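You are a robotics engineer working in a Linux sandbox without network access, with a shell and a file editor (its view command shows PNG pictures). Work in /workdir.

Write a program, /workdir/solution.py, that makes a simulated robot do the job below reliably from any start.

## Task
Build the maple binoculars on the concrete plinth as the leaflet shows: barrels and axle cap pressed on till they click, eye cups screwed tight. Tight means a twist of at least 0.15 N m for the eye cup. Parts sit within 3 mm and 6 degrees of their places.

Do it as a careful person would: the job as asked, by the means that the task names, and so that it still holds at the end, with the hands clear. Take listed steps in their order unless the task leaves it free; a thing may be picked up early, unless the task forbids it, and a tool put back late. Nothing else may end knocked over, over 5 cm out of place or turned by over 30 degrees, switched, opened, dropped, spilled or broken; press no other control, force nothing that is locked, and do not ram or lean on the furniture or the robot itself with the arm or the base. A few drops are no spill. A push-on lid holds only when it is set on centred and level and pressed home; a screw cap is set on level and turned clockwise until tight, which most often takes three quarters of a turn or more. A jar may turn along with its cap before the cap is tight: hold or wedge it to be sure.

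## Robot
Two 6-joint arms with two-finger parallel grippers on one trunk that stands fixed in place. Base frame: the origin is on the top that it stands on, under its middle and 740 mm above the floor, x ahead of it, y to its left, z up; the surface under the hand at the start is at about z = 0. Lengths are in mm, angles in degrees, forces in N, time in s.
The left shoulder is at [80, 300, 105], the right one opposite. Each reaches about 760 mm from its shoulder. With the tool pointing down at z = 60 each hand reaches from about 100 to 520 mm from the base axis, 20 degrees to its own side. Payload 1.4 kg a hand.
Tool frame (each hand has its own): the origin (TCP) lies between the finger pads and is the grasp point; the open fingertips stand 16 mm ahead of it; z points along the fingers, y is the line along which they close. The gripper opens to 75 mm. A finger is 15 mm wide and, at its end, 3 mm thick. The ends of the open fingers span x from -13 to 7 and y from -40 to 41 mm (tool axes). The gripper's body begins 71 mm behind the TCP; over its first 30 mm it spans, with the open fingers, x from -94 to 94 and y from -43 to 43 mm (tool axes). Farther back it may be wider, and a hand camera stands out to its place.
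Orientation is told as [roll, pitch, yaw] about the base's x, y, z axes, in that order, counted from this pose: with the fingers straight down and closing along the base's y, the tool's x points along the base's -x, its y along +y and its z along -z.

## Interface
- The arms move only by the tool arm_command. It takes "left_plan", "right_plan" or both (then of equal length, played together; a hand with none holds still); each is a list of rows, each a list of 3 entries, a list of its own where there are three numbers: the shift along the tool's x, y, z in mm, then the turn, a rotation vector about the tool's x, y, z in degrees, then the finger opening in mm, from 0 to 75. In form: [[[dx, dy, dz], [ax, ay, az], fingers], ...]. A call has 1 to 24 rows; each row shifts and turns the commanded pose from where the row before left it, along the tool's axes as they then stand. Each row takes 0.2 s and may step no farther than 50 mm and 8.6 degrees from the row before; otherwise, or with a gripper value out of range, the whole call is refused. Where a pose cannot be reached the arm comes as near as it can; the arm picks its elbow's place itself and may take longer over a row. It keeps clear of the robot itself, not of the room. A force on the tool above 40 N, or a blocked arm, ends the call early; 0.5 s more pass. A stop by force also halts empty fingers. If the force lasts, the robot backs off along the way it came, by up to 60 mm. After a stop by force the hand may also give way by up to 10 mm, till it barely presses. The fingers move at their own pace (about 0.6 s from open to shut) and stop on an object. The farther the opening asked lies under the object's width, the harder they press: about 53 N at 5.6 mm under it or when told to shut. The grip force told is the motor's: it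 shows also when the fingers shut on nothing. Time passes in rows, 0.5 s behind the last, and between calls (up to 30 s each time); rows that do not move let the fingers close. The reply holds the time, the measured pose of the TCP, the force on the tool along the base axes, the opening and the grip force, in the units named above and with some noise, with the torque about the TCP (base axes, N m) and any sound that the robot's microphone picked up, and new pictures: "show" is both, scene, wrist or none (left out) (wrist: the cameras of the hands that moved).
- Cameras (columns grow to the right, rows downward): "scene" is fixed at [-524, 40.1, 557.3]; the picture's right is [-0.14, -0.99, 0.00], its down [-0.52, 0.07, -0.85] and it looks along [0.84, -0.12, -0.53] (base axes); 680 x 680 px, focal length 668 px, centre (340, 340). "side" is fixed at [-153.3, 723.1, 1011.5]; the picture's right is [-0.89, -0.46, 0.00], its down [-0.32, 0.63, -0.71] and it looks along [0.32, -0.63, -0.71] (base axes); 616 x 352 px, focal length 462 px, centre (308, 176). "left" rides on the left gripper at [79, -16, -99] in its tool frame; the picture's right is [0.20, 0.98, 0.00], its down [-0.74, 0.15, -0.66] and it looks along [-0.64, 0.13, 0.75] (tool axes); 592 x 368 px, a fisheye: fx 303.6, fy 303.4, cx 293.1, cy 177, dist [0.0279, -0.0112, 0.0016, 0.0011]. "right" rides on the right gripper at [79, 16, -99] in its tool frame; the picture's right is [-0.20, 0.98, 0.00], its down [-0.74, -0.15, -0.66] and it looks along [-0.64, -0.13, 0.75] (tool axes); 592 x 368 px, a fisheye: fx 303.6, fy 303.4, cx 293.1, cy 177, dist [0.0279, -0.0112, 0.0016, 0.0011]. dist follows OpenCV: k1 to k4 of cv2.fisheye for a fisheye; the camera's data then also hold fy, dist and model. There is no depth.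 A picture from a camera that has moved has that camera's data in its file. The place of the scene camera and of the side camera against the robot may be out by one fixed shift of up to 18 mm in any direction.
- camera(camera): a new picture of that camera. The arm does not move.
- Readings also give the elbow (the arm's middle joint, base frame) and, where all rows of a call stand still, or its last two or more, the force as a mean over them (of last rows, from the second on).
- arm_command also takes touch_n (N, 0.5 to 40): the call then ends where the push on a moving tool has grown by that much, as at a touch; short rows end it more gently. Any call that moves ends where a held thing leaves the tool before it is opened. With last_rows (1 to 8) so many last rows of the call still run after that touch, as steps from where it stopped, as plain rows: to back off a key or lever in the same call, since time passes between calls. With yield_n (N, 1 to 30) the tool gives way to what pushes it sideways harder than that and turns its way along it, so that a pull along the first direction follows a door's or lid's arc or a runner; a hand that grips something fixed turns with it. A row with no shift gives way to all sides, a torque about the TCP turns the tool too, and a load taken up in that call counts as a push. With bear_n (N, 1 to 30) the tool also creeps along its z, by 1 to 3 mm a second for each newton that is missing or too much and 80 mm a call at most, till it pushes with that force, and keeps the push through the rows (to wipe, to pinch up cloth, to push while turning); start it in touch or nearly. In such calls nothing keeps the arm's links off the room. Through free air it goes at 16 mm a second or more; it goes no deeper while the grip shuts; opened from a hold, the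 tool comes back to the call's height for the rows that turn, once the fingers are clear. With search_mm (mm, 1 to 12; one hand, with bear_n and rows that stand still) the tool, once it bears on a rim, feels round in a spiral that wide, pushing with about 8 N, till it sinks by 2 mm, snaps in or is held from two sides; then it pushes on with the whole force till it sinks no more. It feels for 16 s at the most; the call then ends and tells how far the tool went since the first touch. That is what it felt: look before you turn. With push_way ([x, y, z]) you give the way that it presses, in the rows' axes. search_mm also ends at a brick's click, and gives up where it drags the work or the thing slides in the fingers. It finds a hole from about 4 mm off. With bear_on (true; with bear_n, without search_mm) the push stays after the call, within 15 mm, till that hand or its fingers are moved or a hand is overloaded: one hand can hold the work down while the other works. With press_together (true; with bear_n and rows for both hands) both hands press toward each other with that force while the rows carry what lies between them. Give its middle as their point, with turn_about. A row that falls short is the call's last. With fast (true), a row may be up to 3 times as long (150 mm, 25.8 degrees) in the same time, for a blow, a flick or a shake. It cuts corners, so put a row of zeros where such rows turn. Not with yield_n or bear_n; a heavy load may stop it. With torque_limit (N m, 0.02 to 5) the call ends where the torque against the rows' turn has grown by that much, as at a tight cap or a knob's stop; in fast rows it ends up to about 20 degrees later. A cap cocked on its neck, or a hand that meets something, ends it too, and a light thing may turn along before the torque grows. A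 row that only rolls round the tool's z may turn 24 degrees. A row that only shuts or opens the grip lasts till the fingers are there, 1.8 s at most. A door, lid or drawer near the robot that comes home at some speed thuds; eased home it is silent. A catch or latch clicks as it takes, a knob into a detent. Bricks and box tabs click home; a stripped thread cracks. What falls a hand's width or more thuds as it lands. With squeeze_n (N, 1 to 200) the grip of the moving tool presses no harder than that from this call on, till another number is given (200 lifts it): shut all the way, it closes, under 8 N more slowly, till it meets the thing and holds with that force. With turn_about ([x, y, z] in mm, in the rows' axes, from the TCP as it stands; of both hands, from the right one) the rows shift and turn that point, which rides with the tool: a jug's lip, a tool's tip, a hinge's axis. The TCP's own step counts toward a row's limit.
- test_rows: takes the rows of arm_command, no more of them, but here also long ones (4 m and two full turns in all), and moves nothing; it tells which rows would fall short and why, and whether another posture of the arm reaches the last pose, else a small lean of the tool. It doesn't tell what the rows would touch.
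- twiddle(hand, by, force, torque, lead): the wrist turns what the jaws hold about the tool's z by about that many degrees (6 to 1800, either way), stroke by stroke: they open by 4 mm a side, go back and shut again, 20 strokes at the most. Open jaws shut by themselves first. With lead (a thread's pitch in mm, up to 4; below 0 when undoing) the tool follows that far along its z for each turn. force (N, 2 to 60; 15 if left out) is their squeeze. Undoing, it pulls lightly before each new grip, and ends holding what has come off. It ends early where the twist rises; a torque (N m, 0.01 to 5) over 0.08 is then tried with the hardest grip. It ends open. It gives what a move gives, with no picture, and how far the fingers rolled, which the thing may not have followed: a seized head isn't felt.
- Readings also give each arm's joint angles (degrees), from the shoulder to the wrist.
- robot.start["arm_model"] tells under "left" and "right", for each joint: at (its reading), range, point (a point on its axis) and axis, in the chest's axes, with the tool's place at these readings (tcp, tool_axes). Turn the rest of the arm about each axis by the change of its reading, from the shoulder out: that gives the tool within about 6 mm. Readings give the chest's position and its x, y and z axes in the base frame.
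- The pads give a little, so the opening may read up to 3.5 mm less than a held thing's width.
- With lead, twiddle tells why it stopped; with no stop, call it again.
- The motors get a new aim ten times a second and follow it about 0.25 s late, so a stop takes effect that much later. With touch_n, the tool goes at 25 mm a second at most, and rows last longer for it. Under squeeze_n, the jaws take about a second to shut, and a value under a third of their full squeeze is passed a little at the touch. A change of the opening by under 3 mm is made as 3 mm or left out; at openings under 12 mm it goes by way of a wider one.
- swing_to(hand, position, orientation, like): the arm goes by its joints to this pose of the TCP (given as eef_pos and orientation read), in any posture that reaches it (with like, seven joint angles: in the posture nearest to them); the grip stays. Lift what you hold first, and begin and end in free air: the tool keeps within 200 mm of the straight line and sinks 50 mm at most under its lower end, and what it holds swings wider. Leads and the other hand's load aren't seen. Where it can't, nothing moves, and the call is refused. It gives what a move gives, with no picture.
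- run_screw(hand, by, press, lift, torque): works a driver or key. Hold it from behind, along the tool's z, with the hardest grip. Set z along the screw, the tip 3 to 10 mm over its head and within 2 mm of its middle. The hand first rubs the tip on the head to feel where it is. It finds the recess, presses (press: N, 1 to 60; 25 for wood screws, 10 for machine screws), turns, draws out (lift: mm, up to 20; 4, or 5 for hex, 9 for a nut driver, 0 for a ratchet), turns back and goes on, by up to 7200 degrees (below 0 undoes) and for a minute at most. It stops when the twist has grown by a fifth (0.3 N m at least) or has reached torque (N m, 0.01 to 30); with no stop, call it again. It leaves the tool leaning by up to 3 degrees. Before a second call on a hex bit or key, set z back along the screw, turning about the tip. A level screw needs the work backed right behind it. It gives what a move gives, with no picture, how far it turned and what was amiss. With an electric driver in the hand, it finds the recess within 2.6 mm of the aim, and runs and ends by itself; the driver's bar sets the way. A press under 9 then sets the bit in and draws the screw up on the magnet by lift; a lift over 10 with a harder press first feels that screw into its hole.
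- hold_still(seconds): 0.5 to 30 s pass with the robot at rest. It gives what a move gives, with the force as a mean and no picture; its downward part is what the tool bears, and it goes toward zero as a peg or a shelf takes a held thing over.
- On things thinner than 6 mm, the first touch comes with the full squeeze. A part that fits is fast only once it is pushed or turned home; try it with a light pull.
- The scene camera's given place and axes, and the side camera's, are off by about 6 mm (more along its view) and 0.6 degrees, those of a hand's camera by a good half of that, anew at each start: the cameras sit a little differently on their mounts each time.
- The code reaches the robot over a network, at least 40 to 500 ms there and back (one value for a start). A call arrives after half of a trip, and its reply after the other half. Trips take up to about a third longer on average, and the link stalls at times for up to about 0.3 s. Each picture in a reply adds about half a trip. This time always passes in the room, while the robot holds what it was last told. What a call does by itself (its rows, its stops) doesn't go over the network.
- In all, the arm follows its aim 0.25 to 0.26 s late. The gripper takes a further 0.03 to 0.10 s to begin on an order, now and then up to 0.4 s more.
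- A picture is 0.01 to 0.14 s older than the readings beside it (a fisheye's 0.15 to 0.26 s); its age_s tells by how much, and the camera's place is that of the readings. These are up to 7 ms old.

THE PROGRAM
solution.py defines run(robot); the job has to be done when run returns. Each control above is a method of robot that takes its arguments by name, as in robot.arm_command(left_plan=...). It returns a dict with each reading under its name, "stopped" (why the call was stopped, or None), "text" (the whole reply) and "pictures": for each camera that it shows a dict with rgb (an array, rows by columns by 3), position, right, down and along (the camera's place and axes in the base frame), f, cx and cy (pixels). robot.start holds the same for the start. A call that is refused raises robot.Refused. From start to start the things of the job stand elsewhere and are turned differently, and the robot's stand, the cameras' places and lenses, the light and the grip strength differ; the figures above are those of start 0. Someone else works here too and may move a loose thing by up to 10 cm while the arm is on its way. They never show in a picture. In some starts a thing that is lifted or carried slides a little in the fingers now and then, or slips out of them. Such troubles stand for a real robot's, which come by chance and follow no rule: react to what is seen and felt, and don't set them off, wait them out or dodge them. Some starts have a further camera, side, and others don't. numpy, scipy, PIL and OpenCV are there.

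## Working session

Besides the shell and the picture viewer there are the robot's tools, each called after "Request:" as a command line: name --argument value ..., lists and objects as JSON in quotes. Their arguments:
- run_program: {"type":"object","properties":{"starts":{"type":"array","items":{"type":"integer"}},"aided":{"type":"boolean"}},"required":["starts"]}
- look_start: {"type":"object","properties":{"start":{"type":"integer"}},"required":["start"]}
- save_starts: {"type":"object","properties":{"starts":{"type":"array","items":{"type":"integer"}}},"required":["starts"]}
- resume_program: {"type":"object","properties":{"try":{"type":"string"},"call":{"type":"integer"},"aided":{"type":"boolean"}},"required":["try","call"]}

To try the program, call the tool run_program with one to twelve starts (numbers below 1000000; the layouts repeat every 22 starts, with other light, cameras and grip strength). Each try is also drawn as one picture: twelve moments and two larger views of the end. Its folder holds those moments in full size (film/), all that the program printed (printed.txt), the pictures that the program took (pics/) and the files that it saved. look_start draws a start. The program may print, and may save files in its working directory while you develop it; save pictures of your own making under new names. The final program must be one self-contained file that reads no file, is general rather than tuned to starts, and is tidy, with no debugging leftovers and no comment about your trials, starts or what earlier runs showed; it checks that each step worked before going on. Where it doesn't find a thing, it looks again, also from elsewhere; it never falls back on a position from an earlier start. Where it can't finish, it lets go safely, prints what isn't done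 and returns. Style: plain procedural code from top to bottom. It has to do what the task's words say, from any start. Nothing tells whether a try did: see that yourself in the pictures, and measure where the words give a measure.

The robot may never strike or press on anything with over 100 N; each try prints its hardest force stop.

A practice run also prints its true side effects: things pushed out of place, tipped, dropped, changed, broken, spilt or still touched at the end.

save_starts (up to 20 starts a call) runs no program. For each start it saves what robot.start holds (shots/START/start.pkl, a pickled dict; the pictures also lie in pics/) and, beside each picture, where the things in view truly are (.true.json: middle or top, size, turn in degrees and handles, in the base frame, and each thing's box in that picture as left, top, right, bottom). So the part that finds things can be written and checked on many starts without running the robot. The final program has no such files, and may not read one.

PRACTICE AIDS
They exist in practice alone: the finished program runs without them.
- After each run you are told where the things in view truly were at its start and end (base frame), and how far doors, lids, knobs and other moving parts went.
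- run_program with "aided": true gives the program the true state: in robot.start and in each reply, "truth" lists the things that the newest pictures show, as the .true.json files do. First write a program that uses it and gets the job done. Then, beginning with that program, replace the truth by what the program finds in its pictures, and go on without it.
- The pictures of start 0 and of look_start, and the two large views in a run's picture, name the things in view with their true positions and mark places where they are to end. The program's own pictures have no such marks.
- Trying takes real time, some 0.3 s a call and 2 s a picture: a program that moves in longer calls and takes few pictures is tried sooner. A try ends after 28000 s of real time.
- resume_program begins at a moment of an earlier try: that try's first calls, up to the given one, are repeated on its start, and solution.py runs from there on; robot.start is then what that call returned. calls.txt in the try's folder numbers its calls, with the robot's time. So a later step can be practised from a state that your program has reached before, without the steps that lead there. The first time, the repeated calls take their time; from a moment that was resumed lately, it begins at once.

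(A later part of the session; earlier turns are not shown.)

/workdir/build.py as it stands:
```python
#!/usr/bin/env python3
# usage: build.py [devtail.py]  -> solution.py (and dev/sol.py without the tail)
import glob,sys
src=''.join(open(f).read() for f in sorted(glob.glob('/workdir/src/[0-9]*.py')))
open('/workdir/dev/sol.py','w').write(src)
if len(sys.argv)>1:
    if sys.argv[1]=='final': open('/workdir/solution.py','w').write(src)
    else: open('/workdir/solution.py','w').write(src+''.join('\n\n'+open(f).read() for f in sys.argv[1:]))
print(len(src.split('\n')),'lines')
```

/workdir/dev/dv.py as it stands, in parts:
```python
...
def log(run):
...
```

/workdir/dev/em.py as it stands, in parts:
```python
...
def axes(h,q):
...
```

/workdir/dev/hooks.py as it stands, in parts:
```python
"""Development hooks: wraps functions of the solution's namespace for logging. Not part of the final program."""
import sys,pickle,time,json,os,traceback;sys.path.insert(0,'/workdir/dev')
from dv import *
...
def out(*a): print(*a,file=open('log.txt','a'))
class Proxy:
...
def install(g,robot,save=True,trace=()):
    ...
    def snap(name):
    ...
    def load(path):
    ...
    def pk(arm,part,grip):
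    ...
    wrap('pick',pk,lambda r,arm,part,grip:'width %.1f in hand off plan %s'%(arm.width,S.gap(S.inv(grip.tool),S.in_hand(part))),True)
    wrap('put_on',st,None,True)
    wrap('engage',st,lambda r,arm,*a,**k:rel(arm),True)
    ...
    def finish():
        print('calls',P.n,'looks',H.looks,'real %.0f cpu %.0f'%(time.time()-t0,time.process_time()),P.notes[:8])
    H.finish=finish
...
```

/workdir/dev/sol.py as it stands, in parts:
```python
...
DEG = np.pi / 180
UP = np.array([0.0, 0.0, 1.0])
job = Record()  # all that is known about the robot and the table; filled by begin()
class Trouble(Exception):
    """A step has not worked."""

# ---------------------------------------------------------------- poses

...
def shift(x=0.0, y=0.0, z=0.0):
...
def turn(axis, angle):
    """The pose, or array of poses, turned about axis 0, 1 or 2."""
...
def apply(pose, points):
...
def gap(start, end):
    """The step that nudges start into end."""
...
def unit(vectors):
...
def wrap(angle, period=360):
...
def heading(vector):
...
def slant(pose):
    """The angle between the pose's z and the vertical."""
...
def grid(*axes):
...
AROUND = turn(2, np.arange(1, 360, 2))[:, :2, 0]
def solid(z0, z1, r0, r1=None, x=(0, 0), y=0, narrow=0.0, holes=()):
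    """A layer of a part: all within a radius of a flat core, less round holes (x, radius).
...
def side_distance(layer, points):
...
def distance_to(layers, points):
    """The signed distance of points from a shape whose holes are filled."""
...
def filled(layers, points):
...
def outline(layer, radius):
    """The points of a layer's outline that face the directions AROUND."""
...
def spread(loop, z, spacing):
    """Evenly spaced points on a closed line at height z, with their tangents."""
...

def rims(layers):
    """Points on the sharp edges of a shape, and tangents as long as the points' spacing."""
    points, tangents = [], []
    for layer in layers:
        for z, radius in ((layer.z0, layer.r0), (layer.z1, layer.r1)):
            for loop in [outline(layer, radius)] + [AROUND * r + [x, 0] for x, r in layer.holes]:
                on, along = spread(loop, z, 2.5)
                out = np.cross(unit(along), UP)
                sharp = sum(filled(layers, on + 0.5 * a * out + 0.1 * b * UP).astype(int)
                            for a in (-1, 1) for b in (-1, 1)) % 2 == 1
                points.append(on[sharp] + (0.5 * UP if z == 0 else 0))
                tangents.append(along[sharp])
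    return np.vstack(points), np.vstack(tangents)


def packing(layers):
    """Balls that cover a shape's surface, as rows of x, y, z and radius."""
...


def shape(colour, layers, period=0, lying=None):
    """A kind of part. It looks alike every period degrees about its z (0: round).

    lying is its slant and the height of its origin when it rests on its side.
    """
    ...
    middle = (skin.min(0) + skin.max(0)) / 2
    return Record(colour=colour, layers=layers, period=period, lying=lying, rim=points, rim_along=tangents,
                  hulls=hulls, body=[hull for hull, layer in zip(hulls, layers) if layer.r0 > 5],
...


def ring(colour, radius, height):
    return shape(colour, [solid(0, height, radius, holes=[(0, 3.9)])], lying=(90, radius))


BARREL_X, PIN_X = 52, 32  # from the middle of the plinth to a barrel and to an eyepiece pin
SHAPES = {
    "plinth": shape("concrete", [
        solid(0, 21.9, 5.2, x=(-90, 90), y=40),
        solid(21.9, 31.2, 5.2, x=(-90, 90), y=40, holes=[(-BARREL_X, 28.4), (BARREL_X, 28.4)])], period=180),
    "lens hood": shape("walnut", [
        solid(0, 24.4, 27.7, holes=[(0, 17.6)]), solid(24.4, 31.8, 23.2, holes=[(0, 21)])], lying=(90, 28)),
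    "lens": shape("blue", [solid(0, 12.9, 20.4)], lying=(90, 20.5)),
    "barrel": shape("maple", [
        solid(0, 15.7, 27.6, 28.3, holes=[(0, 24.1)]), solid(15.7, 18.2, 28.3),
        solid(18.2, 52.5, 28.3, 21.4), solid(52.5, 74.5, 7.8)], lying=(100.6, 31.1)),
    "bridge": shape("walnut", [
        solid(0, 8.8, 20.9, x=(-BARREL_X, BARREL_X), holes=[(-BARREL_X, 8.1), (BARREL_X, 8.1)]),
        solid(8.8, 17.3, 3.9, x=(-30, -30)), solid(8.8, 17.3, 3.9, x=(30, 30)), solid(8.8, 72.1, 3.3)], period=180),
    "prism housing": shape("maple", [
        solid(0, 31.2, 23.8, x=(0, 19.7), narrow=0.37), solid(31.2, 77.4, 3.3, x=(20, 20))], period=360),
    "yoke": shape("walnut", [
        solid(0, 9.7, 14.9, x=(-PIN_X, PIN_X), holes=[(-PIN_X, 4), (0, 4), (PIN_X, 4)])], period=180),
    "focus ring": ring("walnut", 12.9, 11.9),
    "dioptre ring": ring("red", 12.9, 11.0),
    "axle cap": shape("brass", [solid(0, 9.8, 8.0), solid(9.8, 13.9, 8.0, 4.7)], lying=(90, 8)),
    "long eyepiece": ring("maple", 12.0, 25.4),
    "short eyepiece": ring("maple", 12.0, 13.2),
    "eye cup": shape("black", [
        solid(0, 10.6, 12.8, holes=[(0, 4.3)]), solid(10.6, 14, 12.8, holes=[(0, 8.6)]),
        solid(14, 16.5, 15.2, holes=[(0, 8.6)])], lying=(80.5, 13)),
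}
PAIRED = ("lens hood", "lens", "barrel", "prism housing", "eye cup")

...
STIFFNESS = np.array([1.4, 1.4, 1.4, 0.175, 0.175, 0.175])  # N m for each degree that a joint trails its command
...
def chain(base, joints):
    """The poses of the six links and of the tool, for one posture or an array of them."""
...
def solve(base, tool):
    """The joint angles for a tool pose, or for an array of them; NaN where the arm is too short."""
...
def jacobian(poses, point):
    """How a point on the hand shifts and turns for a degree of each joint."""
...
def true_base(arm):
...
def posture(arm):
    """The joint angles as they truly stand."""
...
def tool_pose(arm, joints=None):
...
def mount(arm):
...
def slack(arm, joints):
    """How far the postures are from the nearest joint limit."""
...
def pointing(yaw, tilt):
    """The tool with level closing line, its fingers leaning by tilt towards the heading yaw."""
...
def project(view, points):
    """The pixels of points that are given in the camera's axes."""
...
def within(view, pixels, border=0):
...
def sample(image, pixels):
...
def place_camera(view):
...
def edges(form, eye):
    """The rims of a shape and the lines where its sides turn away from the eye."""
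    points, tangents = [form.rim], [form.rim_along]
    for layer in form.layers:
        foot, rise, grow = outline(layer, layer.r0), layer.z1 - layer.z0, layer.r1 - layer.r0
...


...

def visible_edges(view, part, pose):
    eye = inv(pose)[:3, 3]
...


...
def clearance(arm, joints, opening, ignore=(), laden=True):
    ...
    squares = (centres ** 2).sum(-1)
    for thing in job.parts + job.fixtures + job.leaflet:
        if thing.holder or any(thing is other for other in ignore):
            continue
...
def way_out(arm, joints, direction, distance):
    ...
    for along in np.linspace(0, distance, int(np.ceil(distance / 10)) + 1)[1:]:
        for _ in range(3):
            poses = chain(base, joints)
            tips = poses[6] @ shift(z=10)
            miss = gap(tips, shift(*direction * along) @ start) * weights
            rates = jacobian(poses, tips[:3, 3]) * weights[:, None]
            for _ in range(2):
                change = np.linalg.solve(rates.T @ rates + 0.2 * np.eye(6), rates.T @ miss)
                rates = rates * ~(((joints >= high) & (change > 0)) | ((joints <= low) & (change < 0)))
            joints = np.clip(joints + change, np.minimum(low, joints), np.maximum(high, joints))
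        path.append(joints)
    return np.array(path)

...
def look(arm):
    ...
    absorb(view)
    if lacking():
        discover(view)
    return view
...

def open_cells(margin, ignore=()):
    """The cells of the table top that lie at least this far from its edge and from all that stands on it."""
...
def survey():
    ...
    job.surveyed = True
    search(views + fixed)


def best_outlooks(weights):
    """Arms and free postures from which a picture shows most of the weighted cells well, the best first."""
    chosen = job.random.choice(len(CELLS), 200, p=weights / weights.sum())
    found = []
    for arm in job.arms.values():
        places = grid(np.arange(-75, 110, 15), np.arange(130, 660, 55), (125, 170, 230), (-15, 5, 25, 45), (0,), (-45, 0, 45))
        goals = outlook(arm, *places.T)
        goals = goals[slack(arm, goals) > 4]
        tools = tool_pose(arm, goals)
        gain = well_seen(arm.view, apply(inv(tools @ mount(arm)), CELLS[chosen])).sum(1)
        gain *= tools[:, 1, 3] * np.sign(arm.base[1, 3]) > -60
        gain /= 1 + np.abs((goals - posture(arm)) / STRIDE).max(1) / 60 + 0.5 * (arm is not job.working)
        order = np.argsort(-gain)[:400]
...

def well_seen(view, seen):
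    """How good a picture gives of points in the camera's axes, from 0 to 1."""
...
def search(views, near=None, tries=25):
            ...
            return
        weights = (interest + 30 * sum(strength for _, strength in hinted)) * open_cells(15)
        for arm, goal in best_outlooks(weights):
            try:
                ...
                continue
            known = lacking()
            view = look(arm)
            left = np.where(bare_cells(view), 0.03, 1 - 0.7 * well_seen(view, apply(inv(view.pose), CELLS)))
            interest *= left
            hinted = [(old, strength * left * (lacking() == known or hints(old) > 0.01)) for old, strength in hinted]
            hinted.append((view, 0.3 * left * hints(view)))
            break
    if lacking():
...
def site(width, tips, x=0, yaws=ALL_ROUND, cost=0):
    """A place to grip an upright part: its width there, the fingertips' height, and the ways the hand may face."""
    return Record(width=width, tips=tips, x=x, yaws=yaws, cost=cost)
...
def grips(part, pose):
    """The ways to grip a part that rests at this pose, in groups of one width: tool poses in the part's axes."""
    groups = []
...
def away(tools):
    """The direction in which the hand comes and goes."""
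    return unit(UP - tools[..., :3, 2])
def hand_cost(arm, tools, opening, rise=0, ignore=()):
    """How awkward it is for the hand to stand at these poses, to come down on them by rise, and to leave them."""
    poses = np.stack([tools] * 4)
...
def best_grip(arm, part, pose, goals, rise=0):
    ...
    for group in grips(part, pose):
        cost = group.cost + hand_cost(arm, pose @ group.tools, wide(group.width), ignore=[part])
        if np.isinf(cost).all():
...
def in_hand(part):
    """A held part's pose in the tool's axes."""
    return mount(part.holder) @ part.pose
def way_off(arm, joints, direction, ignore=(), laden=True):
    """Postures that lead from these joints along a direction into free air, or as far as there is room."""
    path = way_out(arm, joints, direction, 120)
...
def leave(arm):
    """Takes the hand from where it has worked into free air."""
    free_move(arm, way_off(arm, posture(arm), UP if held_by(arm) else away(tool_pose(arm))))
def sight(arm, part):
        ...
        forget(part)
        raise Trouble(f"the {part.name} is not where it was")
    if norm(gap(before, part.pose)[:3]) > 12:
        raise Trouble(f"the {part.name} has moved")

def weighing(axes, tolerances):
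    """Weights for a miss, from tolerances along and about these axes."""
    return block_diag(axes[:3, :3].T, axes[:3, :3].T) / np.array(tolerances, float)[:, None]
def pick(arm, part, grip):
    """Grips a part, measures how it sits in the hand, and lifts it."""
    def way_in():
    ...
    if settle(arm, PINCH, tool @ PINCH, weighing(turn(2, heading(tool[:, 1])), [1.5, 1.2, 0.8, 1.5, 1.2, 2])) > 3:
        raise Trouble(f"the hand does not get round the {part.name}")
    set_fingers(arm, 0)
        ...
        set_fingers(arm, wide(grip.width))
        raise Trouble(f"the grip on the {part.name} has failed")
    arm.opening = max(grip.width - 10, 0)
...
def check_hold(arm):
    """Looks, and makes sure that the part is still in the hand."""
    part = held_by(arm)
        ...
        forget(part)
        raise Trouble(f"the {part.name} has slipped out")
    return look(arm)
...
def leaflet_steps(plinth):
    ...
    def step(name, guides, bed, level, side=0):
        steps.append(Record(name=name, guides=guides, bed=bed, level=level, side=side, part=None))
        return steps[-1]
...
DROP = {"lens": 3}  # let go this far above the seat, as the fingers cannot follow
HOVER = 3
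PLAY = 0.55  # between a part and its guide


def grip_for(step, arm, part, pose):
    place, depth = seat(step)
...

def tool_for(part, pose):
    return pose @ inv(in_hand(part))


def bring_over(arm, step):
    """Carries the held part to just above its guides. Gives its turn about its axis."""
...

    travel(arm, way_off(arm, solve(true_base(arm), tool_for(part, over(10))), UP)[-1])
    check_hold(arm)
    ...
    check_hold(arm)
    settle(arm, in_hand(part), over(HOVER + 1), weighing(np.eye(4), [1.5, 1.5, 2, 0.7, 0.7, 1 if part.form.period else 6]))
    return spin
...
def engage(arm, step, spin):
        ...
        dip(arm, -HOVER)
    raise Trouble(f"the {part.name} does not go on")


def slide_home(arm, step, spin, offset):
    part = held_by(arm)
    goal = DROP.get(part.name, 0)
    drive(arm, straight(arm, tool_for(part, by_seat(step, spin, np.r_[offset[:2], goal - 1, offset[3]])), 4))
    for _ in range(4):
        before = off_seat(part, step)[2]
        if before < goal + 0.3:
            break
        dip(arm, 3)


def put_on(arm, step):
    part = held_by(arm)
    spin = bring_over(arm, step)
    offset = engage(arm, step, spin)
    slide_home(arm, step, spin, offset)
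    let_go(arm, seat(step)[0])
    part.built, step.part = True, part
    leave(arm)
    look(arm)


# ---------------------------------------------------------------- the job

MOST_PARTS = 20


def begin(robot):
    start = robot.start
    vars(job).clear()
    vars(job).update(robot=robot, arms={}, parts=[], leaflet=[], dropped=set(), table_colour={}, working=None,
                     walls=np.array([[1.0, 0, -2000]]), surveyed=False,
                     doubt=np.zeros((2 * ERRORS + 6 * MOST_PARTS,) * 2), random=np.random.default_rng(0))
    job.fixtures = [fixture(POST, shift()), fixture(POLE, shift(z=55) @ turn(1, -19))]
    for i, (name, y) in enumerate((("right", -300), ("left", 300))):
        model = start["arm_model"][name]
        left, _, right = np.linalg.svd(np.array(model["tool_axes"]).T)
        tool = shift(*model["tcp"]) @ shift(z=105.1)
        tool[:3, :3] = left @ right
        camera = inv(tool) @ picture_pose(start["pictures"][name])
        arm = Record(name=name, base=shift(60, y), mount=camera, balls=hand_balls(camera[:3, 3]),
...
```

```bash
cd /workdir; python3 - <<'E'
import sys;sys.path.insert(0,'/workdir/dev');from ed import *
f='src/1_base.py'
cut(f,'def rims','def packing','''def rims(layers, rounding):
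    """Points on the edges of a shape, and tangents as long as the points' spacing.

    Outer edges are rounded, and so seem to lie a little inside the sharp corner.
    """
    points, tangents = [], []
    for layer in layers:
        for z, radius in ((layer.z0, layer.r0), (layer.z1, layer.r1)):
            for loop in [outline(layer, radius)] + [AROUND * r + [x, 0] for x, r in layer.holes]:
                on, along = spread(loop, z, 2.5)
                corners = [a * np.cross(unit(along), UP) + b * UP for a in (-1, 1) for b in (-1, 1)]
                inside = np.array([filled(layers, on + corner * [0.5, 0.5, 0.1]) for corner in corners])
                on = on + rounding * (inside[..., None] * corners).sum(0) * (inside.sum(0) == 1)[:, None]
                points.append(on[inside.sum(0) % 2 == 1])
                tangents.append(along[inside.sum(0) % 2 == 1])
    return np.vstack(points), np.vstack(tangents)


''')
sub(f,'def shape(colour, layers, period=0, lying=None):','def shape(colour, layers, period=0, lying=None, rounding=0.4):')
sub(f,'rims(layers)\n    hulls','rims(layers, rounding)\n    hulls')
sub(f,'holes=[(0, 3.9)])], lying','holes=[(0, 3.8)])], lying')
cut(f,'SHAPES = {','PAIRED','''SHAPES = {
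    "plinth": shape("concrete", [
        solid(0, 22.3, 5.4, x=(-90, 90), y=40),
        solid(22.3, 31.7, 5.4, x=(-90, 90), y=40, holes=[(-BARREL_X, 28.3), (BARREL_X, 28.3)])], period=180),
    "lens hood": shape("walnut", [
        solid(0, 25, 28, holes=[(0, 17.4)]), solid(25, 32.5, 23.5, holes=[(0, 20.9)])], lying=(90, 28)),
    "lens": shape("blue", [solid(0, 14.3, 20.5)], lying=(90, 20.5), rounding=0.8),
    "barrel": shape("maple", [
        solid(0, 15.7, 27.8, 28.3, holes=[(0, 24)]), solid(15.7, 18.2, 28.3),
        solid(18.2, 52.9, 28.3, 21.6), solid(52.9, 75, 7.9)], lying=(100.6, 31.1)),
    "bridge": shape("walnut", [
        solid(0, 9.5, 21, x=(-BARREL_X, BARREL_X), holes=[(-BARREL_X, 8.1), (BARREL_X, 8.1)]),
        solid(9.5, 17.8, 3.9, x=(-30, -30)), solid(9.5, 17.8, 3.9, x=(30, 30)), solid(9.5, 73, 3.3)], period=180),
    "prism housing": shape("maple", [
        solid(0, 31.7, 24, x=(0, 19.7), narrow=0.37), solid(31.7, 78, 3.3, x=(20, 20))], period=360),
    "yoke": shape("walnut", [
        solid(0, 10.4, 15.1, x=(-PIN_X, PIN_X), holes=[(-PIN_X, 3.8), (0, 3.8), (PIN_X, 3.8)])], period=180),
    "focus ring": ring("walnut", 13.2, 12.5),
    "dioptre ring": ring("red", 13.2, 11.6),
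    "axle cap": shape("brass", [solid(0, 10, 8.1), solid(10, 14.3, 8.1, 4.9)], lying=(90, 8)),
    "long eyepiece": ring("maple", 12.1, 25.9),
    "short eyepiece": ring("maple", 12.1, 13.7),
    "eye cup": shape("black", [
        solid(0, 11, 13, holes=[(0, 4.1)]), solid(11, 14, 13, holes=[(0, 8.4)]),
        solid(14, 17.2, 15.5, holes=[(0, 8.4)])], lying=(80.5, 13)),
}
''')
f='src/3_see.py'
cut(f,'def visible_edges','# ------','''def in_sight(view, part, pose, points):
    """Which points of a part, at this pose in the camera's axes, the picture shows."""
    seen = apply(pose, points)
    keep = within(view, project(view, seen), 4)
    keep[keep] = ~behind_layers(part.form.layers, points[keep], inv(pose)[:3, 3], -0.15 - part.form.rounding)
    keep[keep] = ~behind_hand(view.arm, view.width, seen[keep])
    middle = apply(pose, part.form.middle)
    for other in job.parts:
        if other is part or not keep.any():
            continue
        other_pose = seen_pose(view, other)
        centre = apply(other_pose, other.form.middle)
        along = np.clip(centre @ middle / (middle @ middle), 0, 1)
        if norm(centre - along * middle) < other.form.size + part.form.size:
            back = inv(other_pose)
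            keep[keep] = ~behind_layers(other.form.layers, apply(back, seen[keep]), back[:3, 3], 0.5)
    return keep


def visible_edges(view, part, pose):
    points, corners, tangents = edges(part.form, inv(pose)[:3, 3])
    keep = in_sight(view, part, pose, corners)
    return points[keep], tangents[keep]


''')
sub(f,'-0.15 - part.form.rounding','-0.15')
sub(f,'''    """The rims of a shape and the lines where its sides turn away from the eye."""
    points, tangents = [form.rim], [form.rim_along]
''','''    """A shape's rims and the lines where its sides turn away from the eye: points, sharp corners, and tangents."""
    points, tangents = [], [form.rim_along]
''')
sub(f,'''    return np.vstack(points), np.vstack(tangents)


def behind_layers''','''    return np.vstack([form.rim] + points), np.vstack([form.corner] + points), np.vstack(tangents)


def behind_layers''')
f='src/1_base.py'
cut(f,'def rims','def packing','''def rims(layers):
    """Points on the edges of a shape, tangents as long as their spacing, and the way into each outer corner."""
    found = []
    for layer in layers:
        for z, radius in ((layer.z0, layer.r0), (layer.z1, layer.r1)):
            for loop in [outline(layer, radius)] + [AROUND * r + [x, 0] for x, r in layer.holes]:
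                on, along = spread(loop, z, 2.5)
                ways = np.array([a * np.cross(unit(along), UP) + b * UP for a in (-1, 1) for b in (-1, 1)])
                inside = np.array([filled(layers, on + way * [0.5, 0.5, 0.1]) for way in ways])
                inward = (inside[..., None] * ways).sum(0) * (inside.sum(0) == 1)[:, None]
                found.append(np.stack([on, along, inward])[:, inside.sum(0) % 2 == 1])
    return np.concatenate(found, 1)


''')
cut(f,'    lying is its slant','    hulls =','''    lying is its slant and the height of its origin when it rests on its side. Its edges are rounded, and
    seem to lie inside the sharp corners by rounding.
    """
    corners, tangents, inward = rims(layers)
''')
cut(f,'    return Record(colour=colour','def ring','''    return Record(colour=colour, layers=layers, period=period, lying=lying, height=layers[-1].z1,
                  corner=corners, rim=corners + rounding * inward, rim_along=tangents,
                  hulls=hulls, body=[hull for hull, layer in zip(hulls, layers) if layer.r0 > 5],
                  balls=packing(layers), skin=skin, middle=middle, size=norm(skin - middle, axis=1).max())


''')
f='src/6_survey.py'
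cut(f,'def open_cells','# ------','''def free_room(ignore=None):
    """How far each cell of the table top lies from its edge and from all that stands on it."""
    room, top = job.inland.copy(), job.inland > 0
    for thing in job.parts + job.fixtures + job.leaflet:
        if not thing.holder and thing is not ignore:
            for z in (5, 25):
                room[top] = np.minimum(room[top], distance_to(thing.form.layers, apply(inv(thing.pose), CELLS[top] + z * UP)))
    return room


def label_sign(views):
    """How plainly the pictures show the red label on the plinth's -y side (above 0) or on its +y side."""
    plinth, total = named("plinth")[0], 0
    for view, side in itertools.product(views, (-1, 1)):
        place_camera(view)
        pose, redness = seen_pose(view, plinth), []
        for along in (np.arange(-18, 19, 4), np.r_[-70:-39:6, 40:71:6]):
            points = grid(along, [side * 45.6], (13, 16, 19))
            pixels = project(view, apply(pose, points[in_sight(view, plinth, pose, points)]))
            if len(pixels) > 12:
                tone = sample(view.tone, pixels)
                redness.append(np.percentile(2 * np.log(tone[:, 0] / tone[:, 1]), 60))
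        eye = inv(pose)[:3, 3]
        if len(redness) == 2 and side * unit(eye)[1] > 0.3:
            total -= side * np.clip((redness[0] - redness[1] - 0.1) / 0.1, -1, 2) * min(1, 300 / norm(eye))
    return total


''')
sub(f,'open_cells(15)','(free_room() > 15)')
sub(f,'''    search(views + fixed)
''','''    search(views + fixed)
    face_label(views)


def face_label(views):
    """Turns the plinth's axes so that the label is on its -y side, with more pictures if need be."""
    plinth = named("plinth")[0]
    for x, y in ((0, 90), (0, -90), (60, 60), (-60, -60), (60, -60), (-60, 60)):
        if abs(label_sign(views)) > 1.5:
            break
        views = views + look_over(np.exp(-norm(CELLS - apply(plinth.pose, np.array([x, y, 0])), axis=1) / 15))
    if abs(label_sign(views)) < 0.5:
        raise Trouble("the plinth's label is not to be seen")
    plinth.pose = plinth.pose @ turn(2, 0 if label_sign(views) > 0 else 180)
''')
cut(f,'        for arm, goal in best_outlooks(weights):','    if lacking():\n        raise','''        known = lacking()
        for view in look_over(weights):
            left = np.where(bare_cells(view), 0.03, 1 - 0.7 * well_seen(view, apply(inv(view.pose), CELLS)))
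            interest *= left
            hinted = [(old, strength * left * (lacking() == known or hints(old) > 0.01)) for old, strength in hinted]
            hinted.append((view, 0.3 * left * hints(view)))
''')
sub(f,'def well_seen','''def look_over(weights):
    """Takes a picture of the weighted cells. Gives a list of that view, or an empty one if no arm gets there."""
    for arm, goal in best_outlooks(weights):
        try:
            take_over(arm)
            arm.opening = 75.0
            travel(arm, goal)
        except Trouble:
            continue
        return [look(arm)]
    return []


def well_seen''')
sub('src/5_move.py','for thing in job.parts + job.fixtures + job.leaflet:\n        if thing.holder or any','for thing in job.parts + job.fixtures + job.leaflet + job.planned:\n        if thing.holder or any')
sub('src/9_run.py','leaflet=[], ','leaflet=[], planned=[], ')
E
cat > src/7_hand.py <<'E'


# ---------------------------------------------------------------- ways to hold a part

PINCH = shift(0.7, 0, 10)  # the point between the pads that is put on a part's axis
ALL_ROUND = np.arange(0, 360, 15)
TILTS = (-36, -24, -12, 0, 10, 17, 25, 35, 44, 49)


def site(width, tips, x=0, yaws=ALL_ROUND, cost=0):
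    """A place to grip an upright part: its width there, the fingertips' height, and the ways the hand may face."""
    return Record(width=width, tips=tips, x=x, yaws=yaws, cost=cost)


SITES = {
    "lens hood": [site(56, 13)],
    "lens": [site(41, 6.5)],
    "barrel": [site(15.8, 55)],
    "bridge": [site(42, 2, yaws=(0, 180)), site(6.6, 35, cost=4)],
    "prism housing": [site(48, 10, yaws=(0, 180)), site(6.6, 38, x=20, cost=4)],
    "yoke": [site(30.2, 2, x=x, yaws=(0, 180), cost=abs(x) / 8) for x in (0, -14, 14, -29, 29)],
    "focus ring": [site(26.4, 2.5)],
    "dioptre ring": [site(26.4, 2.5)],
    "axle cap": [site(16.2, 3)],
    "long eyepiece": [site(24.2, 8)],
    "short eyepiece": [site(24.2, 3)],
    "eye cup": [site(31, 8)],
}


def lies(pose):
    return slant(pose) > 45


def lying_pose(form, x, y, yaw):
    return shift(x, y, form.lying[1]) @ turn(2, yaw) @ turn(1, form.lying[0])


def grips(part, pose):
    """The ways to grip a part that rests at this pose, in groups of one width: tool poses in the part's axes."""
    if lies(pose):
        rolls, yaws, tilts = grid((-30, -15, 0, 15, 30), (0, 180), np.arange(-40, 56, 6)).T
        z = 16 if part.name == "barrel" else part.form.height / 2
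        level = inv(pose) @ shift(*apply(pose, z * UP)) @ turn(2, heading(pose[:, 2]))
        width = -2 * side_distance(next(layer for layer in part.form.layers if layer.z1 > z), z * UP)
        return [Record(tools=turn(2, rolls) @ level @ pointing(yaws, tilts) @ inv(PINCH), width=width,
                       tilts=tilts, cost=(rolls / 20) ** 2)]
    groups = []
    for place in SITES[part.name]:
        yaws, tilts = grid(place.yaws, TILTS).T
        tools = shift(place.x) @ pointing(yaws, tilts) @ inv(PINCH)
        tools[:, 2, 3] += place.tips + 6 * np.cos(tilts * DEG) + 6.3 * np.abs(np.sin(tilts * DEG))
        groups.append(Record(tools=tools, width=place.width, tilts=tilts, cost=place.cost + ((tilts - 10) / 20) ** 2))
    return groups


def wide(width):
    return min(width + 18, 75)


def away(tools):
    """The direction in which the hand comes and goes."""
    return unit(UP - tools[..., :3, 2])


def hand_cost(arm, tools, opening, rise=0, ignore=()):
    """How awkward it is for the hand to stand at these poses, to come down on them by rise, and to leave them."""
    poses = np.stack([tools] * 4)
    poses[1:, :, 2, 3] += np.array([3, 3, 3 + rise])[:, None]
    poses[2, :, :3, 3] += 25 * away(tools)
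    joints = solve(true_base(arm), poses)
    margin, room = slack(arm, joints).min(0), np.zeros(len(tools))
    for stage in joints[1:4 if rise else 3]:
        fine = np.flatnonzero((margin > 2) & (room >= 0))
        if len(fine):
            clear = clearance(arm, stage[fine], opening, ignore, laden=False)
            room[fine] = np.where(clear < 3, -1, np.maximum(room[fine], 20 / np.maximum(clear, 3)))
    return np.where((margin > 2) & (room >= 0), room + 12 / np.maximum(margin, 2), np.inf)


def holds(arm, part, pose):
    """The grips by which the arm can take a part from this pose, each with its cost."""
    found = []
    for group in grips(part, pose):
        cost = group.cost + hand_cost(arm, pose @ group.tools, wide(group.width), ignore=[part])
        order = [i for i in np.argsort(cost) if np.isfinite(cost[i])]
        if not part.form.period and not lies(pose):
            order = list({group.tilts[i]: i for i in order[::-1]}.values())
        if order:
            found.append(Record(arm=arm, tools=group.tools[order], cost=cost[order], width=group.width))
    return found


def cheapest(options):
    return min((option for option in options if option), key=lambda option: option.cost, default=None)


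def best_grip(part, ways, goals, rise=0, ignore=()):
    """Of these ways to take a part, the easiest that also takes it to one of the goals; or None."""
    options = []
    for way in ways:
        tools = (goals[:, None] @ way.tools).reshape(-1, 4, 4)
        cost = hand_cost(way.arm, tools, way.width + 10, rise, [part, *ignore]).reshape(len(goals), -1) + way.cost
        cost += np.array([(slant(goal) / 15) ** 2 * (not lies(goal)) for goal in goals])[:, None]
        goal, tool = np.unravel_index(cost.argmin(), cost.shape)
        if np.isfinite(cost.min()):
            options.append(Record(part=part, arm=way.arm, tool=way.tools[tool], width=way.width, goal=goals[goal],
                                  cost=cost.min() + (way.arm is not job.working)))
    return cheapest(options)


# ---------------------------------------------------------------- taking and leaving

def in_hand(part):
    """A held part's pose in the tool's axes."""
    return mount(part.holder) @ part.pose


def tool_for(part, pose):
    return pose @ inv(in_hand(part))


def way_off(arm, joints, direction, ignore=()):
    """Postures that lead from these joints along a direction into free air, or as far as there is room."""
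    path = way_out(arm, joints, direction, 120)
    room = clearance(arm, np.vstack([joints, path]), arm.opening, ignore, laden=False)
    free = (clearance(arm, path, arm.opening) > ROOM + 6) & (lowest(arm, path) > TALLEST_PART + 10)
    cramped = room[2:] < min(room[:2].min() - 1, 8)
    return path[:np.argmax(np.r_[free[:-1] | cramped, True]) + 1]


def way_to(arm, tool, ignore=()):
    """Postures that lead from free air to just short of a tool pose."""
    joints = solve(true_base(arm), tool)
    if slack(arm, joints) < -2:
        raise Trouble(f"the {arm.name} arm does not reach")
    return way_off(arm, joints, UP if held_by(arm) else away(tool), ignore)[::-1]


def leave(arm):
    """Takes the hand from where it has worked into free air."""
    free_move(arm, way_off(arm, posture(arm), UP if held_by(arm) else away(tool_pose(arm))))


def sight(arm, part):
    """Looks at a part, which has to be where it is thought to be."""
    before = part.pose
    if part.number not in look(arm).seen or all(other is not part for other in job.parts):
        forget(part)
        raise Trouble(f"the {part.name} is not where it was")
    if norm(gap(before, part.pose)[:3]) > 12:
        raise Trouble(f"the {part.name} has moved")


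def weighing(axes, tolerances):
    """Weights for a miss, from tolerances along and about these axes."""
    return block_diag(axes[:3, :3].T, axes[:3, :3].T) / np.array(tolerances, float)[:, None]


def surround(grip):
    """Brings the open fingers round a part."""
    arm, part = grip.arm, grip.part
    tool = part.pose @ grip.tool
    drive(arm, straight(arm, shift(z=1.5) @ tool, 4))
    if settle(arm, PINCH, tool @ PINCH, weighing(turn(2, heading(tool[:, 1])), [1.5, 1.2, 0.9, 1.5, 1.2, 2])) > 3:
        raise Trouble(f"the hand does not get round the {part.name}")


def pick(grip):
    """Grips a part, measures how it sits in the hand, and lifts it."""
    arm, part = grip.arm, grip.part
    take_over(arm)
    arm.opening = wide(grip.width)
    travel(arm, way_to(arm, part.pose @ grip.tool, [part])[0])
    sight(arm, part)
    free_move(arm, way_to(arm, part.pose @ grip.tool, [part]))
    sight(arm, part)
    surround(grip)
    set_fingers(arm, 0)
    if not grip.width - 5 < arm.width < grip.width + 2:
        add_doubt(part, [5, 5, 0, 0, 0, 10])
        set_fingers(arm, wide(grip.width))
        raise Trouble(f"the grip on the {part.name} has failed")
    arm.opening = max(grip.width - 10, 0)
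    tool = tool_pose(arm)
    part.pose = shift(*tool[:2, 1] * (tool[:3, 1] @ (tool - part.pose @ grip.tool)[:3, 3])) @ part.pose
    add_doubt(part, [1, 1, 0.1, 0.7, 0.7, 3])
    view = look(arm)
    by_state = seen_by_state(view, part)
    doubt = by_state @ job.doubt @ by_state.T
    part.pose, part.holder, part.width = seen_pose(view, part), arm, arm.width
    set_doubt(part.slot, np.zeros(6))
    job.doubt[part.slot, part.slot] = doubt
    leave(arm)


def check_hold(arm):
    """Looks, and makes sure that the part is still in the hand."""
    part = held_by(arm)
    if arm.width < part.width - 3:
        job.dropped.add(part.name)
        forget(part)
        raise Trouble(f"the {part.name} has slipped out")
    return look(arm)


def let_go(arm, pose, spreads):
    """Opens the hand. The part is expected to come to rest at this pose."""
    part = held_by(arm)
    part.pose, part.holder = pose, None
    reset_doubt(part, spreads)
    set_fingers(arm, part.width + 12)


def touch_down(part, pose):
    """The pose lowered or raised till the part touches the table."""
    return shift(z=-apply(pose, part.form.skin)[:, 2].min()) @ pose


def put_down(arm, tool):
    """Sets the held part on the table with the hand at about this pose. A part that leans a little rights itself."""
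    part = held_by(arm)

    def lowered():
        return tool_for(part, touch_down(part, tool @ in_hand(part)))

    travel(arm, way_to(arm, lowered())[0])
    check_hold(arm)
    free_move(arm, way_to(arm, lowered()))
    check_hold(arm)
    for _ in range(3):
        height = apply(world_pose(part), part.form.skin)[:, 2].min()
        if height > 0.7:
            drive(arm, straight(arm, shift(z=-height - 2) @ tool_pose(arm), 4))
    pose = world_pose(part)
    if lies(pose):
        rest = lying_pose(part.form, *pose[:2, 3], heading(pose[:, 2]))
    else:
        rest = shift(*pose[:2, 3]) @ turn(2, heading(pose[:, 0]))
    let_go(arm, rest, [3, 3, 0.15, 0.15, 0.15, 3])
    leave(arm)
    sight(arm, part)
E
python3 - <<'E'
import sys;sys.path.insert(0,'/workdir/dev');from ed import *
f='src/8_build.py'
cut(f,'def grip_for','# ------','''def grip_for(step, part, pose):
    """The best way to take a part from this pose straight to its seat, once the steps before are done; or None."""
    if lies(pose):
        return None
    before = [other for other in job.steps[:step.number] if not other.part]
    gone = [other for other in job.parts if not other.built and other.name in {s.name for s in before} - {step.name}]
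    job.planned = [fixture(SHAPES[other.name], seat(other)[0]) for other in before]
    place, depth = seat(step)
    ways = [way for arm in job.arms.values() for way in holds(arm, part, pose, gone)]
    grip = best_grip(part, ways, shift(z=DROP.get(part.name, 0)) @ place @ spins(part.form, 20), depth + 12, gone)
    job.planned = []
    return grip


# ---------------------------------------------------------------- moving a part to where it can be taken

def spots(part, arms):
    """Free places on the table for a part, the handiest for these arms first."""
    room = free_room(part) - part.form.size * 0.75
    radii = [norm(CELLS - arm.base[:3, 3], axis=1) for arm in job.arms.values()]
    mover = np.min([norm(CELLS - arm.base[:3, 3], axis=1) for arm in arms], 0)
    plinth = named("plinth")[0]
    builder = radii[np.argmin([norm(plinth.pose[:3, 3] - arm.base[:3, 3]) for arm in job.arms.values()])]
    cost = 150 / np.clip(room, 1, 60) + ((mover - 340) / 150) ** 2 + ((builder - 320) / 150) ** 2
    cost += 3 * np.exp(-distance_to(plinth.form.layers, apply(inv(plinth.pose), CELLS)) / 60)
    cost[room < 15] = np.inf
    while np.isfinite(cost.min()):
        spot = CELLS[cost.argmin()]
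        cost[norm(CELLS - spot, axis=1) < 35] = np.inf
        yield spot


def set_downs(part, spot, leaning):
    """The poses in which a part may be let go to stand on a spot. One that was lying may be left leaning."""
    if part.form.period:
        return shift(*spot) @ turn(2, job.random.uniform(0, 360, 1))
    if not leaning:
        return shift(*spot) @ turn(2, ALL_ROUND)
    lying = turn(2, heading(inv(leaning[0])[:3, 2]) + 180)
    return np.array([touch_down(part, shift(*spot) @ turn(2, yaw) @ turn(1, lean) @ inv(lying))
                     for yaw in ALL_ROUND[::2] for lean in (0, 14, 28)])


def stand_up(part, pose, ways, spot):
    return best_grip(part, ways, set_downs(part, spot, [pose] * lies(pose)), 10)


def move_nearer(step, part):
    """Moves a part, standing it up if it lies, to a place from where it can be taken to its seat."""
    def standing_on(spot):
        grip = stand_up(part, part.pose, ways, spot)
        return grip, grip and grip_for(step, part, grip.goal if part.form.period else shift(*spot))

    def lying_on(spot):
        pose = lying_pose(part.form, *spot[:2], job.random.uniform(0, 360))
        grip = best_grip(part, ways, (pose @ inv(lying_pose(part.form, *part.pose[:2, 3], heading(part.pose[:, 2]))) @ part.pose)[None], 10)
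        return grip, grip and stand_up(part, grip.goal, [w for arm in job.arms.values() for w in holds(arm, part, grip.goal)], spot)

    ways = [way for arm in job.arms.values() for way in holds(arm, part, part.pose)]
    if not ways:
        raise Trouble(f"the {part.name} is out of reach")
    for attempt in [standing_on] + [lying_on] * lies(part.pose):
        options = []
        for spot in itertools.islice(spots(part, [way.arm for way in ways]), 24):
            grip, onward = attempt(spot)
            if onward:
                grip.cost += onward.cost
                options.append(grip)
            if len(options) == 4:
                break
        if options:
            grip = cheapest(options)
            pick(grip)
            return put_down(grip.arm, grip.goal @ grip.tool)
    raise Trouble(f"there is no way to bring the {part.name} nearer")


''')
sub(f,'side=side, part=None))','side=side, part=None, number=len(steps)))')
sub(f,'''def tool_for(part, pose):
    return pose @ inv(in_hand(part))


''','')
cut(f,'    travel(arm, way_off(arm, solve(true_base(arm), tool_for(part, over(10)','    settle(arm, in_hand(part), over','''    travel(arm, way_to(arm, tool_for(part, over(HOVER)))[0])
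    check_hold(arm)
    free_move(arm, way_to(arm, tool_for(part, over(HOVER))))
    check_hold(arm)
    free_move(arm, straight(arm, tool_for(part, over(HOVER + 1)), 4))
''')
cut(f,'        for _ in range(3):\n            before = off_seat','    raise Trouble(f"the {part.name} does not go on")','''        for _ in range(3):
            before = off_seat(part, step)[2] - depth
            dip(arm, max(before, 0) + 5)
            height = off_seat(part, step)[2] - depth
            if height < -3:
                return offset
            if before - height < 1 or height > 0:
                break
        belief *= (1.02 - fits(offset)) * (0.03 + np.exp(-0.5 * ((height + errors[:, 2]) / 0.8) ** 2))
        dip(arm, min(height, 0) - HOVER - 1.5)
''')
cut(f,'def slide_home',None,'''def slide_home(arm, step, spin, offset):
    """Lowers the part down its guides, and jiggles it where it catches."""
    part, goal = held_by(arm), DROP.get(step.name, 0)
    for attempt in range(10):
        jiggle = job.random.normal(size=4) * [1, 1, 0, 2] * (attempt > 1)
        depth = max(goal - 2, off_seat(part, step)[2] - (40 if attempt == 0 else 8))
        drive(arm, straight(arm, tool_for(part, by_seat(step, spin, np.r_[offset[:2], depth, offset[3]] + jiggle)), 3))
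        if off_seat(part, step)[2] < goal + 1.2 or (attempt and step.name in PRESSED + SCREWED):
            return
    raise Trouble(f"the {part.name} sticks on its way down")


def strain_for(arm, force):
    """How far the commands have to lead the joints for the held part to bear down with this force."""
    rates = jacobian(chain(true_base(arm), posture(arm)), world_pose(held_by(arm))[:3, 3])
    lead = -force * rates[2] / DEG / 1000 / STIFFNESS
    return lead + np.sign(lead) * np.ptp(arm.lag, axis=0) / 2 * (JOINTS == 1)


def press_home(arm, step):
    """Presses the held part straight down, harder each time, till it clicks."""
    rest, heard = rest_aim(arm, posture(arm)), False
    for low, high in ((0, 10), (10, 18), (18, 25), (25, 31)):
        reply = command(arm, [rest + strain_for(arm, force) for force in np.linspace(low, high, 5)[1:]])
        heard = "click" in reply["text"]
        if heard or arm.aim is None:
            break
    command(arm, [rest_aim(arm, posture(arm))] * 2)
    if not heard:
        raise Trouble(f"the {step.name} does not click")


def put_on(arm, step):
    part = held_by(arm)
    spin = bring_over(arm, step)
    offset = engage(arm, step, spin)
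    slide_home(arm, step, spin, offset)
    if step.name in PRESSED:
        press_home(arm, step)
    let_go(arm, by_seat(step, np.eye(4), [0, 0, 0, 0]), [0.7, 0.7, 1, 0.7, 0.7, 1.5])
    part.built, step.part = True, part
    leave(arm)
    look(arm)
''')
sub(f,'HOVER = 3\n','PRESSED, SCREWED = ("barrel", "axle cap"), ("eye cup",)\nHOVER = 3\n')
sub('src/7_hand.py','def holds(arm, part, pose):','def holds(arm, part, pose, ignore=()):')
sub('src/7_hand.py','wide(group.width), ignore=[part])','wide(group.width), ignore=[part, *ignore])')
f='src/9_run.py'
open('/workdir/'+f,'a').write('''

def loose(step):
    return [part for part in named(step.name) if not part.built]


def prepare():
    """Stands the barrels up and moves the parts that could not be taken to their seats, before the work is tall."""
    taken = []
    for step in job.steps:
        for _ in range(4):
            parts = [part for part in loose(step) if all(part is not other for other in taken)]
            grip = cheapest(grip_for(step, part, part.pose) for part in parts)
            if grip:
                taken.append(grip.part)
                break
            move_nearer(step, parts[0])


def carry_out(step):
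    for _ in range(4):
        grip = cheapest(grip_for(step, part, part.pose) for part in loose(step))
        if grip:
            pick(grip)
            return put_on(grip.arm, step)
        move_nearer(step, loose(step)[0])
''')
f='dev/hooks.py'
cut(f,"    def pk(","    wrap('put_on'",'''    def pk(grip):
        arm,part=grip.arm,grip.part;H.tag='pick '+part.name;H.step=None;T=part.pose@grip.tool
        return '%s %s%d at %s slant %.0f w %.0f cost %.1f tilt %.0f q %s -> %s slant %.0f q %s'%(arm.name,part.name,part.number,part.pose[:2,3].round(),S.slant(part.pose),grip.width,grip.cost,-np.arcsin(T[2,0])/S.DEG,S.solve(S.true_base(arm),T).round(),grip.goal[:3,3].round(),S.slant(grip.goal),S.solve(S.true_base(arm),grip.goal@grip.tool).round())
    wrap('pick',pk,lambda r,grip:'width %.1f in hand off plan %s'%(grip.arm.width,S.gap(S.inv(grip.tool),S.in_hand(grip.part))),True)
    wrap('move_nearer',lambda step,part:part.name,lambda r,step,part:'%s slant %.1f'%(part.pose[:3,3],S.slant(part.pose)),True)
    wrap('carry_out',lambda step:'=== %d %s cpu %.0f real %.0f'%(step.number,step.name,time.process_time(),time.time()-t0),lambda r,step:'PLACED %s %s slant %.1f'%(step.name,S.off_seat(step.part,step),S.slant(step.part.pose)),True)
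    wrap('label_sign',None,lambda r,v:'%.1f'%r)
''')
E
cat > dev/t1.py <<'E'
def run(robot):
    import sys,time;sys.path.insert(0,'/workdir/dev');import hooks
    H=hooks.install(globals(),robot)
    begin(H.P)
    try:
        survey();job.steps=leaflet_steps(named('plinth')[0]);H.snap('survey');H.parts()
        prepare()
        for step in job.steps[:15]: carry_out(step)
    except Exception: hooks.out(hooks.traceback.format_exc());print(hooks.traceback.format_exc()[-120:])
    H.snap('end');H.finish()
E
./build.py dev/t1.py
cat > /tmp/off.py <<'E'
import sys,os,time;sys.path.insert(0,'/workdir/dev');os.makedirs('/tmp/w',exist_ok=True);os.chdir('/tmp/w')
import sol as S,hooks,types
H=hooks.install(vars(S),types.SimpleNamespace(start={}));hooks.out=print;H.out=print
E
cat > /tmp/b.py <<'E'
exec(open('/tmp/off.py').read())
for run in('021_start3/st/0040_survey','021_start9/st/0049_survey'):
    H.load(run);job=S.job;job.planned=[];job.steps=S.leaflet_steps(S.named('plinth')[0])
    def pick(g): print('   pick',g.arm.name,g.part.name,g.part.pose[:2,3].round(),'->',g.goal[:3,3].round(),'slant %.0f cost %.1f'%(S.slant(g.goal),g.cost),'cpu %.0f'%time.process_time());S.G=g
    def put_down(arm,tool):
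        g=S.G;g.part.pose=g.goal if S.lies(g.goal) or g.part.form.period else S.shift(*g.goal[:2,3])
    S.pick=pick;S.put_down=put_down
    S.prepare();print('done cpu %.0f'%time.process_time())
E
python3 /tmp/b.py
```

```text
2019 lines
[40] move_nearer barrelTraceback (most recent call last):
  File "/tmp/b.py", line 8, in <module>
    S.prepare();print('done cpu %.0f'%time.process_time())
    ~~~~~~~~~^^
  File "/workdir/dev/sol.py", line 2009, in prepare
    move_nearer(step, parts[0])
    ~~~~~~~~~~~^^^^^^^^^^^^^^^^
  File "/workdir/dev/hooks.py", line 71, in w
    try: r=f(*a,**k)
           ~^^^^^^^^
  File "/workdir/dev/sol.py", line 1801, in move_nearer
    for attempt in [standing_on] + [lying_on] * lies(part.pose):
                                   ~~~~~~~~~~~^~~~~~~~~~~~~~~~~
TypeError: can't multiply sequence by non-int of type 'numpy.bool'
```

```bash
cd /workdir; python3 - <<'E'
import sys;sys.path.insert(0,'/workdir/dev');from ed import *
f='src/8_build.py'
cut(f,'def set_downs','    ways = [way for arm in job.arms.values() for way in holds(arm, part, part.pose)]','''def set_downs(part, spot, leaning):
    """The poses in which a part may be let go to stand on a spot. One that was lying may be left leaning."""
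    if leaning:
        return np.array([touch_down(part, shift(*spot) @ turn(2, yaw) @ turn(1, lean))
                         for yaw in ALL_ROUND[::2] for lean in (0, 14, 28)])
    return shift(*spot) @ turn(2, job.random.uniform(0, 360, 1) if part.form.period else ALL_ROUND)


def move_nearer(step, part):
    """Moves a part, standing it up if it lies, to a place from where it can be taken to its seat."""
    def standing_on(spot):
        grip = best_grip(part, ways, set_downs(part, spot, lies(part.pose)), 10)
        return grip, grip and grip_for(step, part, grip.goal if part.form.period else shift(*spot))

    def lying_on(spot):
        grip = best_grip(part, ways, lying_pose(part.form, *spot[:2], job.random.uniform(0, 360))[None], 10)
        return grip, grip and best_grip(part, holds(part, grip.goal), set_downs(part, spot, True), 10)

''')
sub(f,'[way for arm in job.arms.values() for way in holds(arm, part, part.pose)]','holds(part, part.pose)')
sub(f,'''    ways = [way for arm in job.arms.values() for way in holds(arm, part, pose, gone)]
    grip = best_grip(part, ways, shift(z=DROP.get(part.name, 0)) @ place @ spins(part.form, 20), depth + 12, gone)
''','''    goals = shift(z=DROP.get(part.name, 0)) @ place @ spins(part.form, 20)
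    grip = best_grip(part, holds(part, pose, gone), goals, depth + 12, gone)
''')
sub(f,'[standing_on] + [lying_on] * lies(part.pose)','(standing_on, lying_on) if lies(part.pose) else (standing_on,)')
f='src/7_hand.py'
sub(f,'def holds(arm, part, pose, ignore=()):\n    """The grips by which the arm can','def holds(part, pose, ignore=()):\n    """The grips by which the arms can')
sub(f,'    for group in grips(part, pose):\n        cost = group','    for arm, group in itertools.product(job.arms.values(), grips(part, pose)):\n        cost = group')
E
./build.py dev/t1.py; python3 /tmp/b.py
```

```text
2011 lines
[40] move_nearer barrel
   pick right barrel [385. 156.] -> [ 300. -528.    7.] slant 14 cost 7.3 cpu 1
[40] move_nearer -> [ 300. -528.    0.] slant 0.0
[40] move_nearer barrel
   pick right barrel [ 547. -516.] -> [-148.   16.    7.] slant 14 cost 10.7 cpu 2
[40] move_nearer -> [-148.   16.    0.] slant 0.0
[40] move_nearer yokeTraceback (most recent call last):
  File "/tmp/b.py", line 8, in <module>
    S.prepare();print('done cpu %.0f'%time.process_time())
    ~~~~~~~~~^^
  File "/workdir/dev/sol.py", line 2001, in prepare
    move_nearer(step, parts[0])
    ~~~~~~~~~~~^^^^^^^^^^^^^^^^
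  File "/workdir/dev/hooks.py", line 71, in w
    try: r=f(*a,**k)
           ~^^^^^^^^
  File "/workdir/dev/sol.py", line 1806, in move_nearer
    raise Trouble(f"there is no way to bring the {part.name} nearer")
sol.Trouble: there is no way to bring the yoke nearer
```

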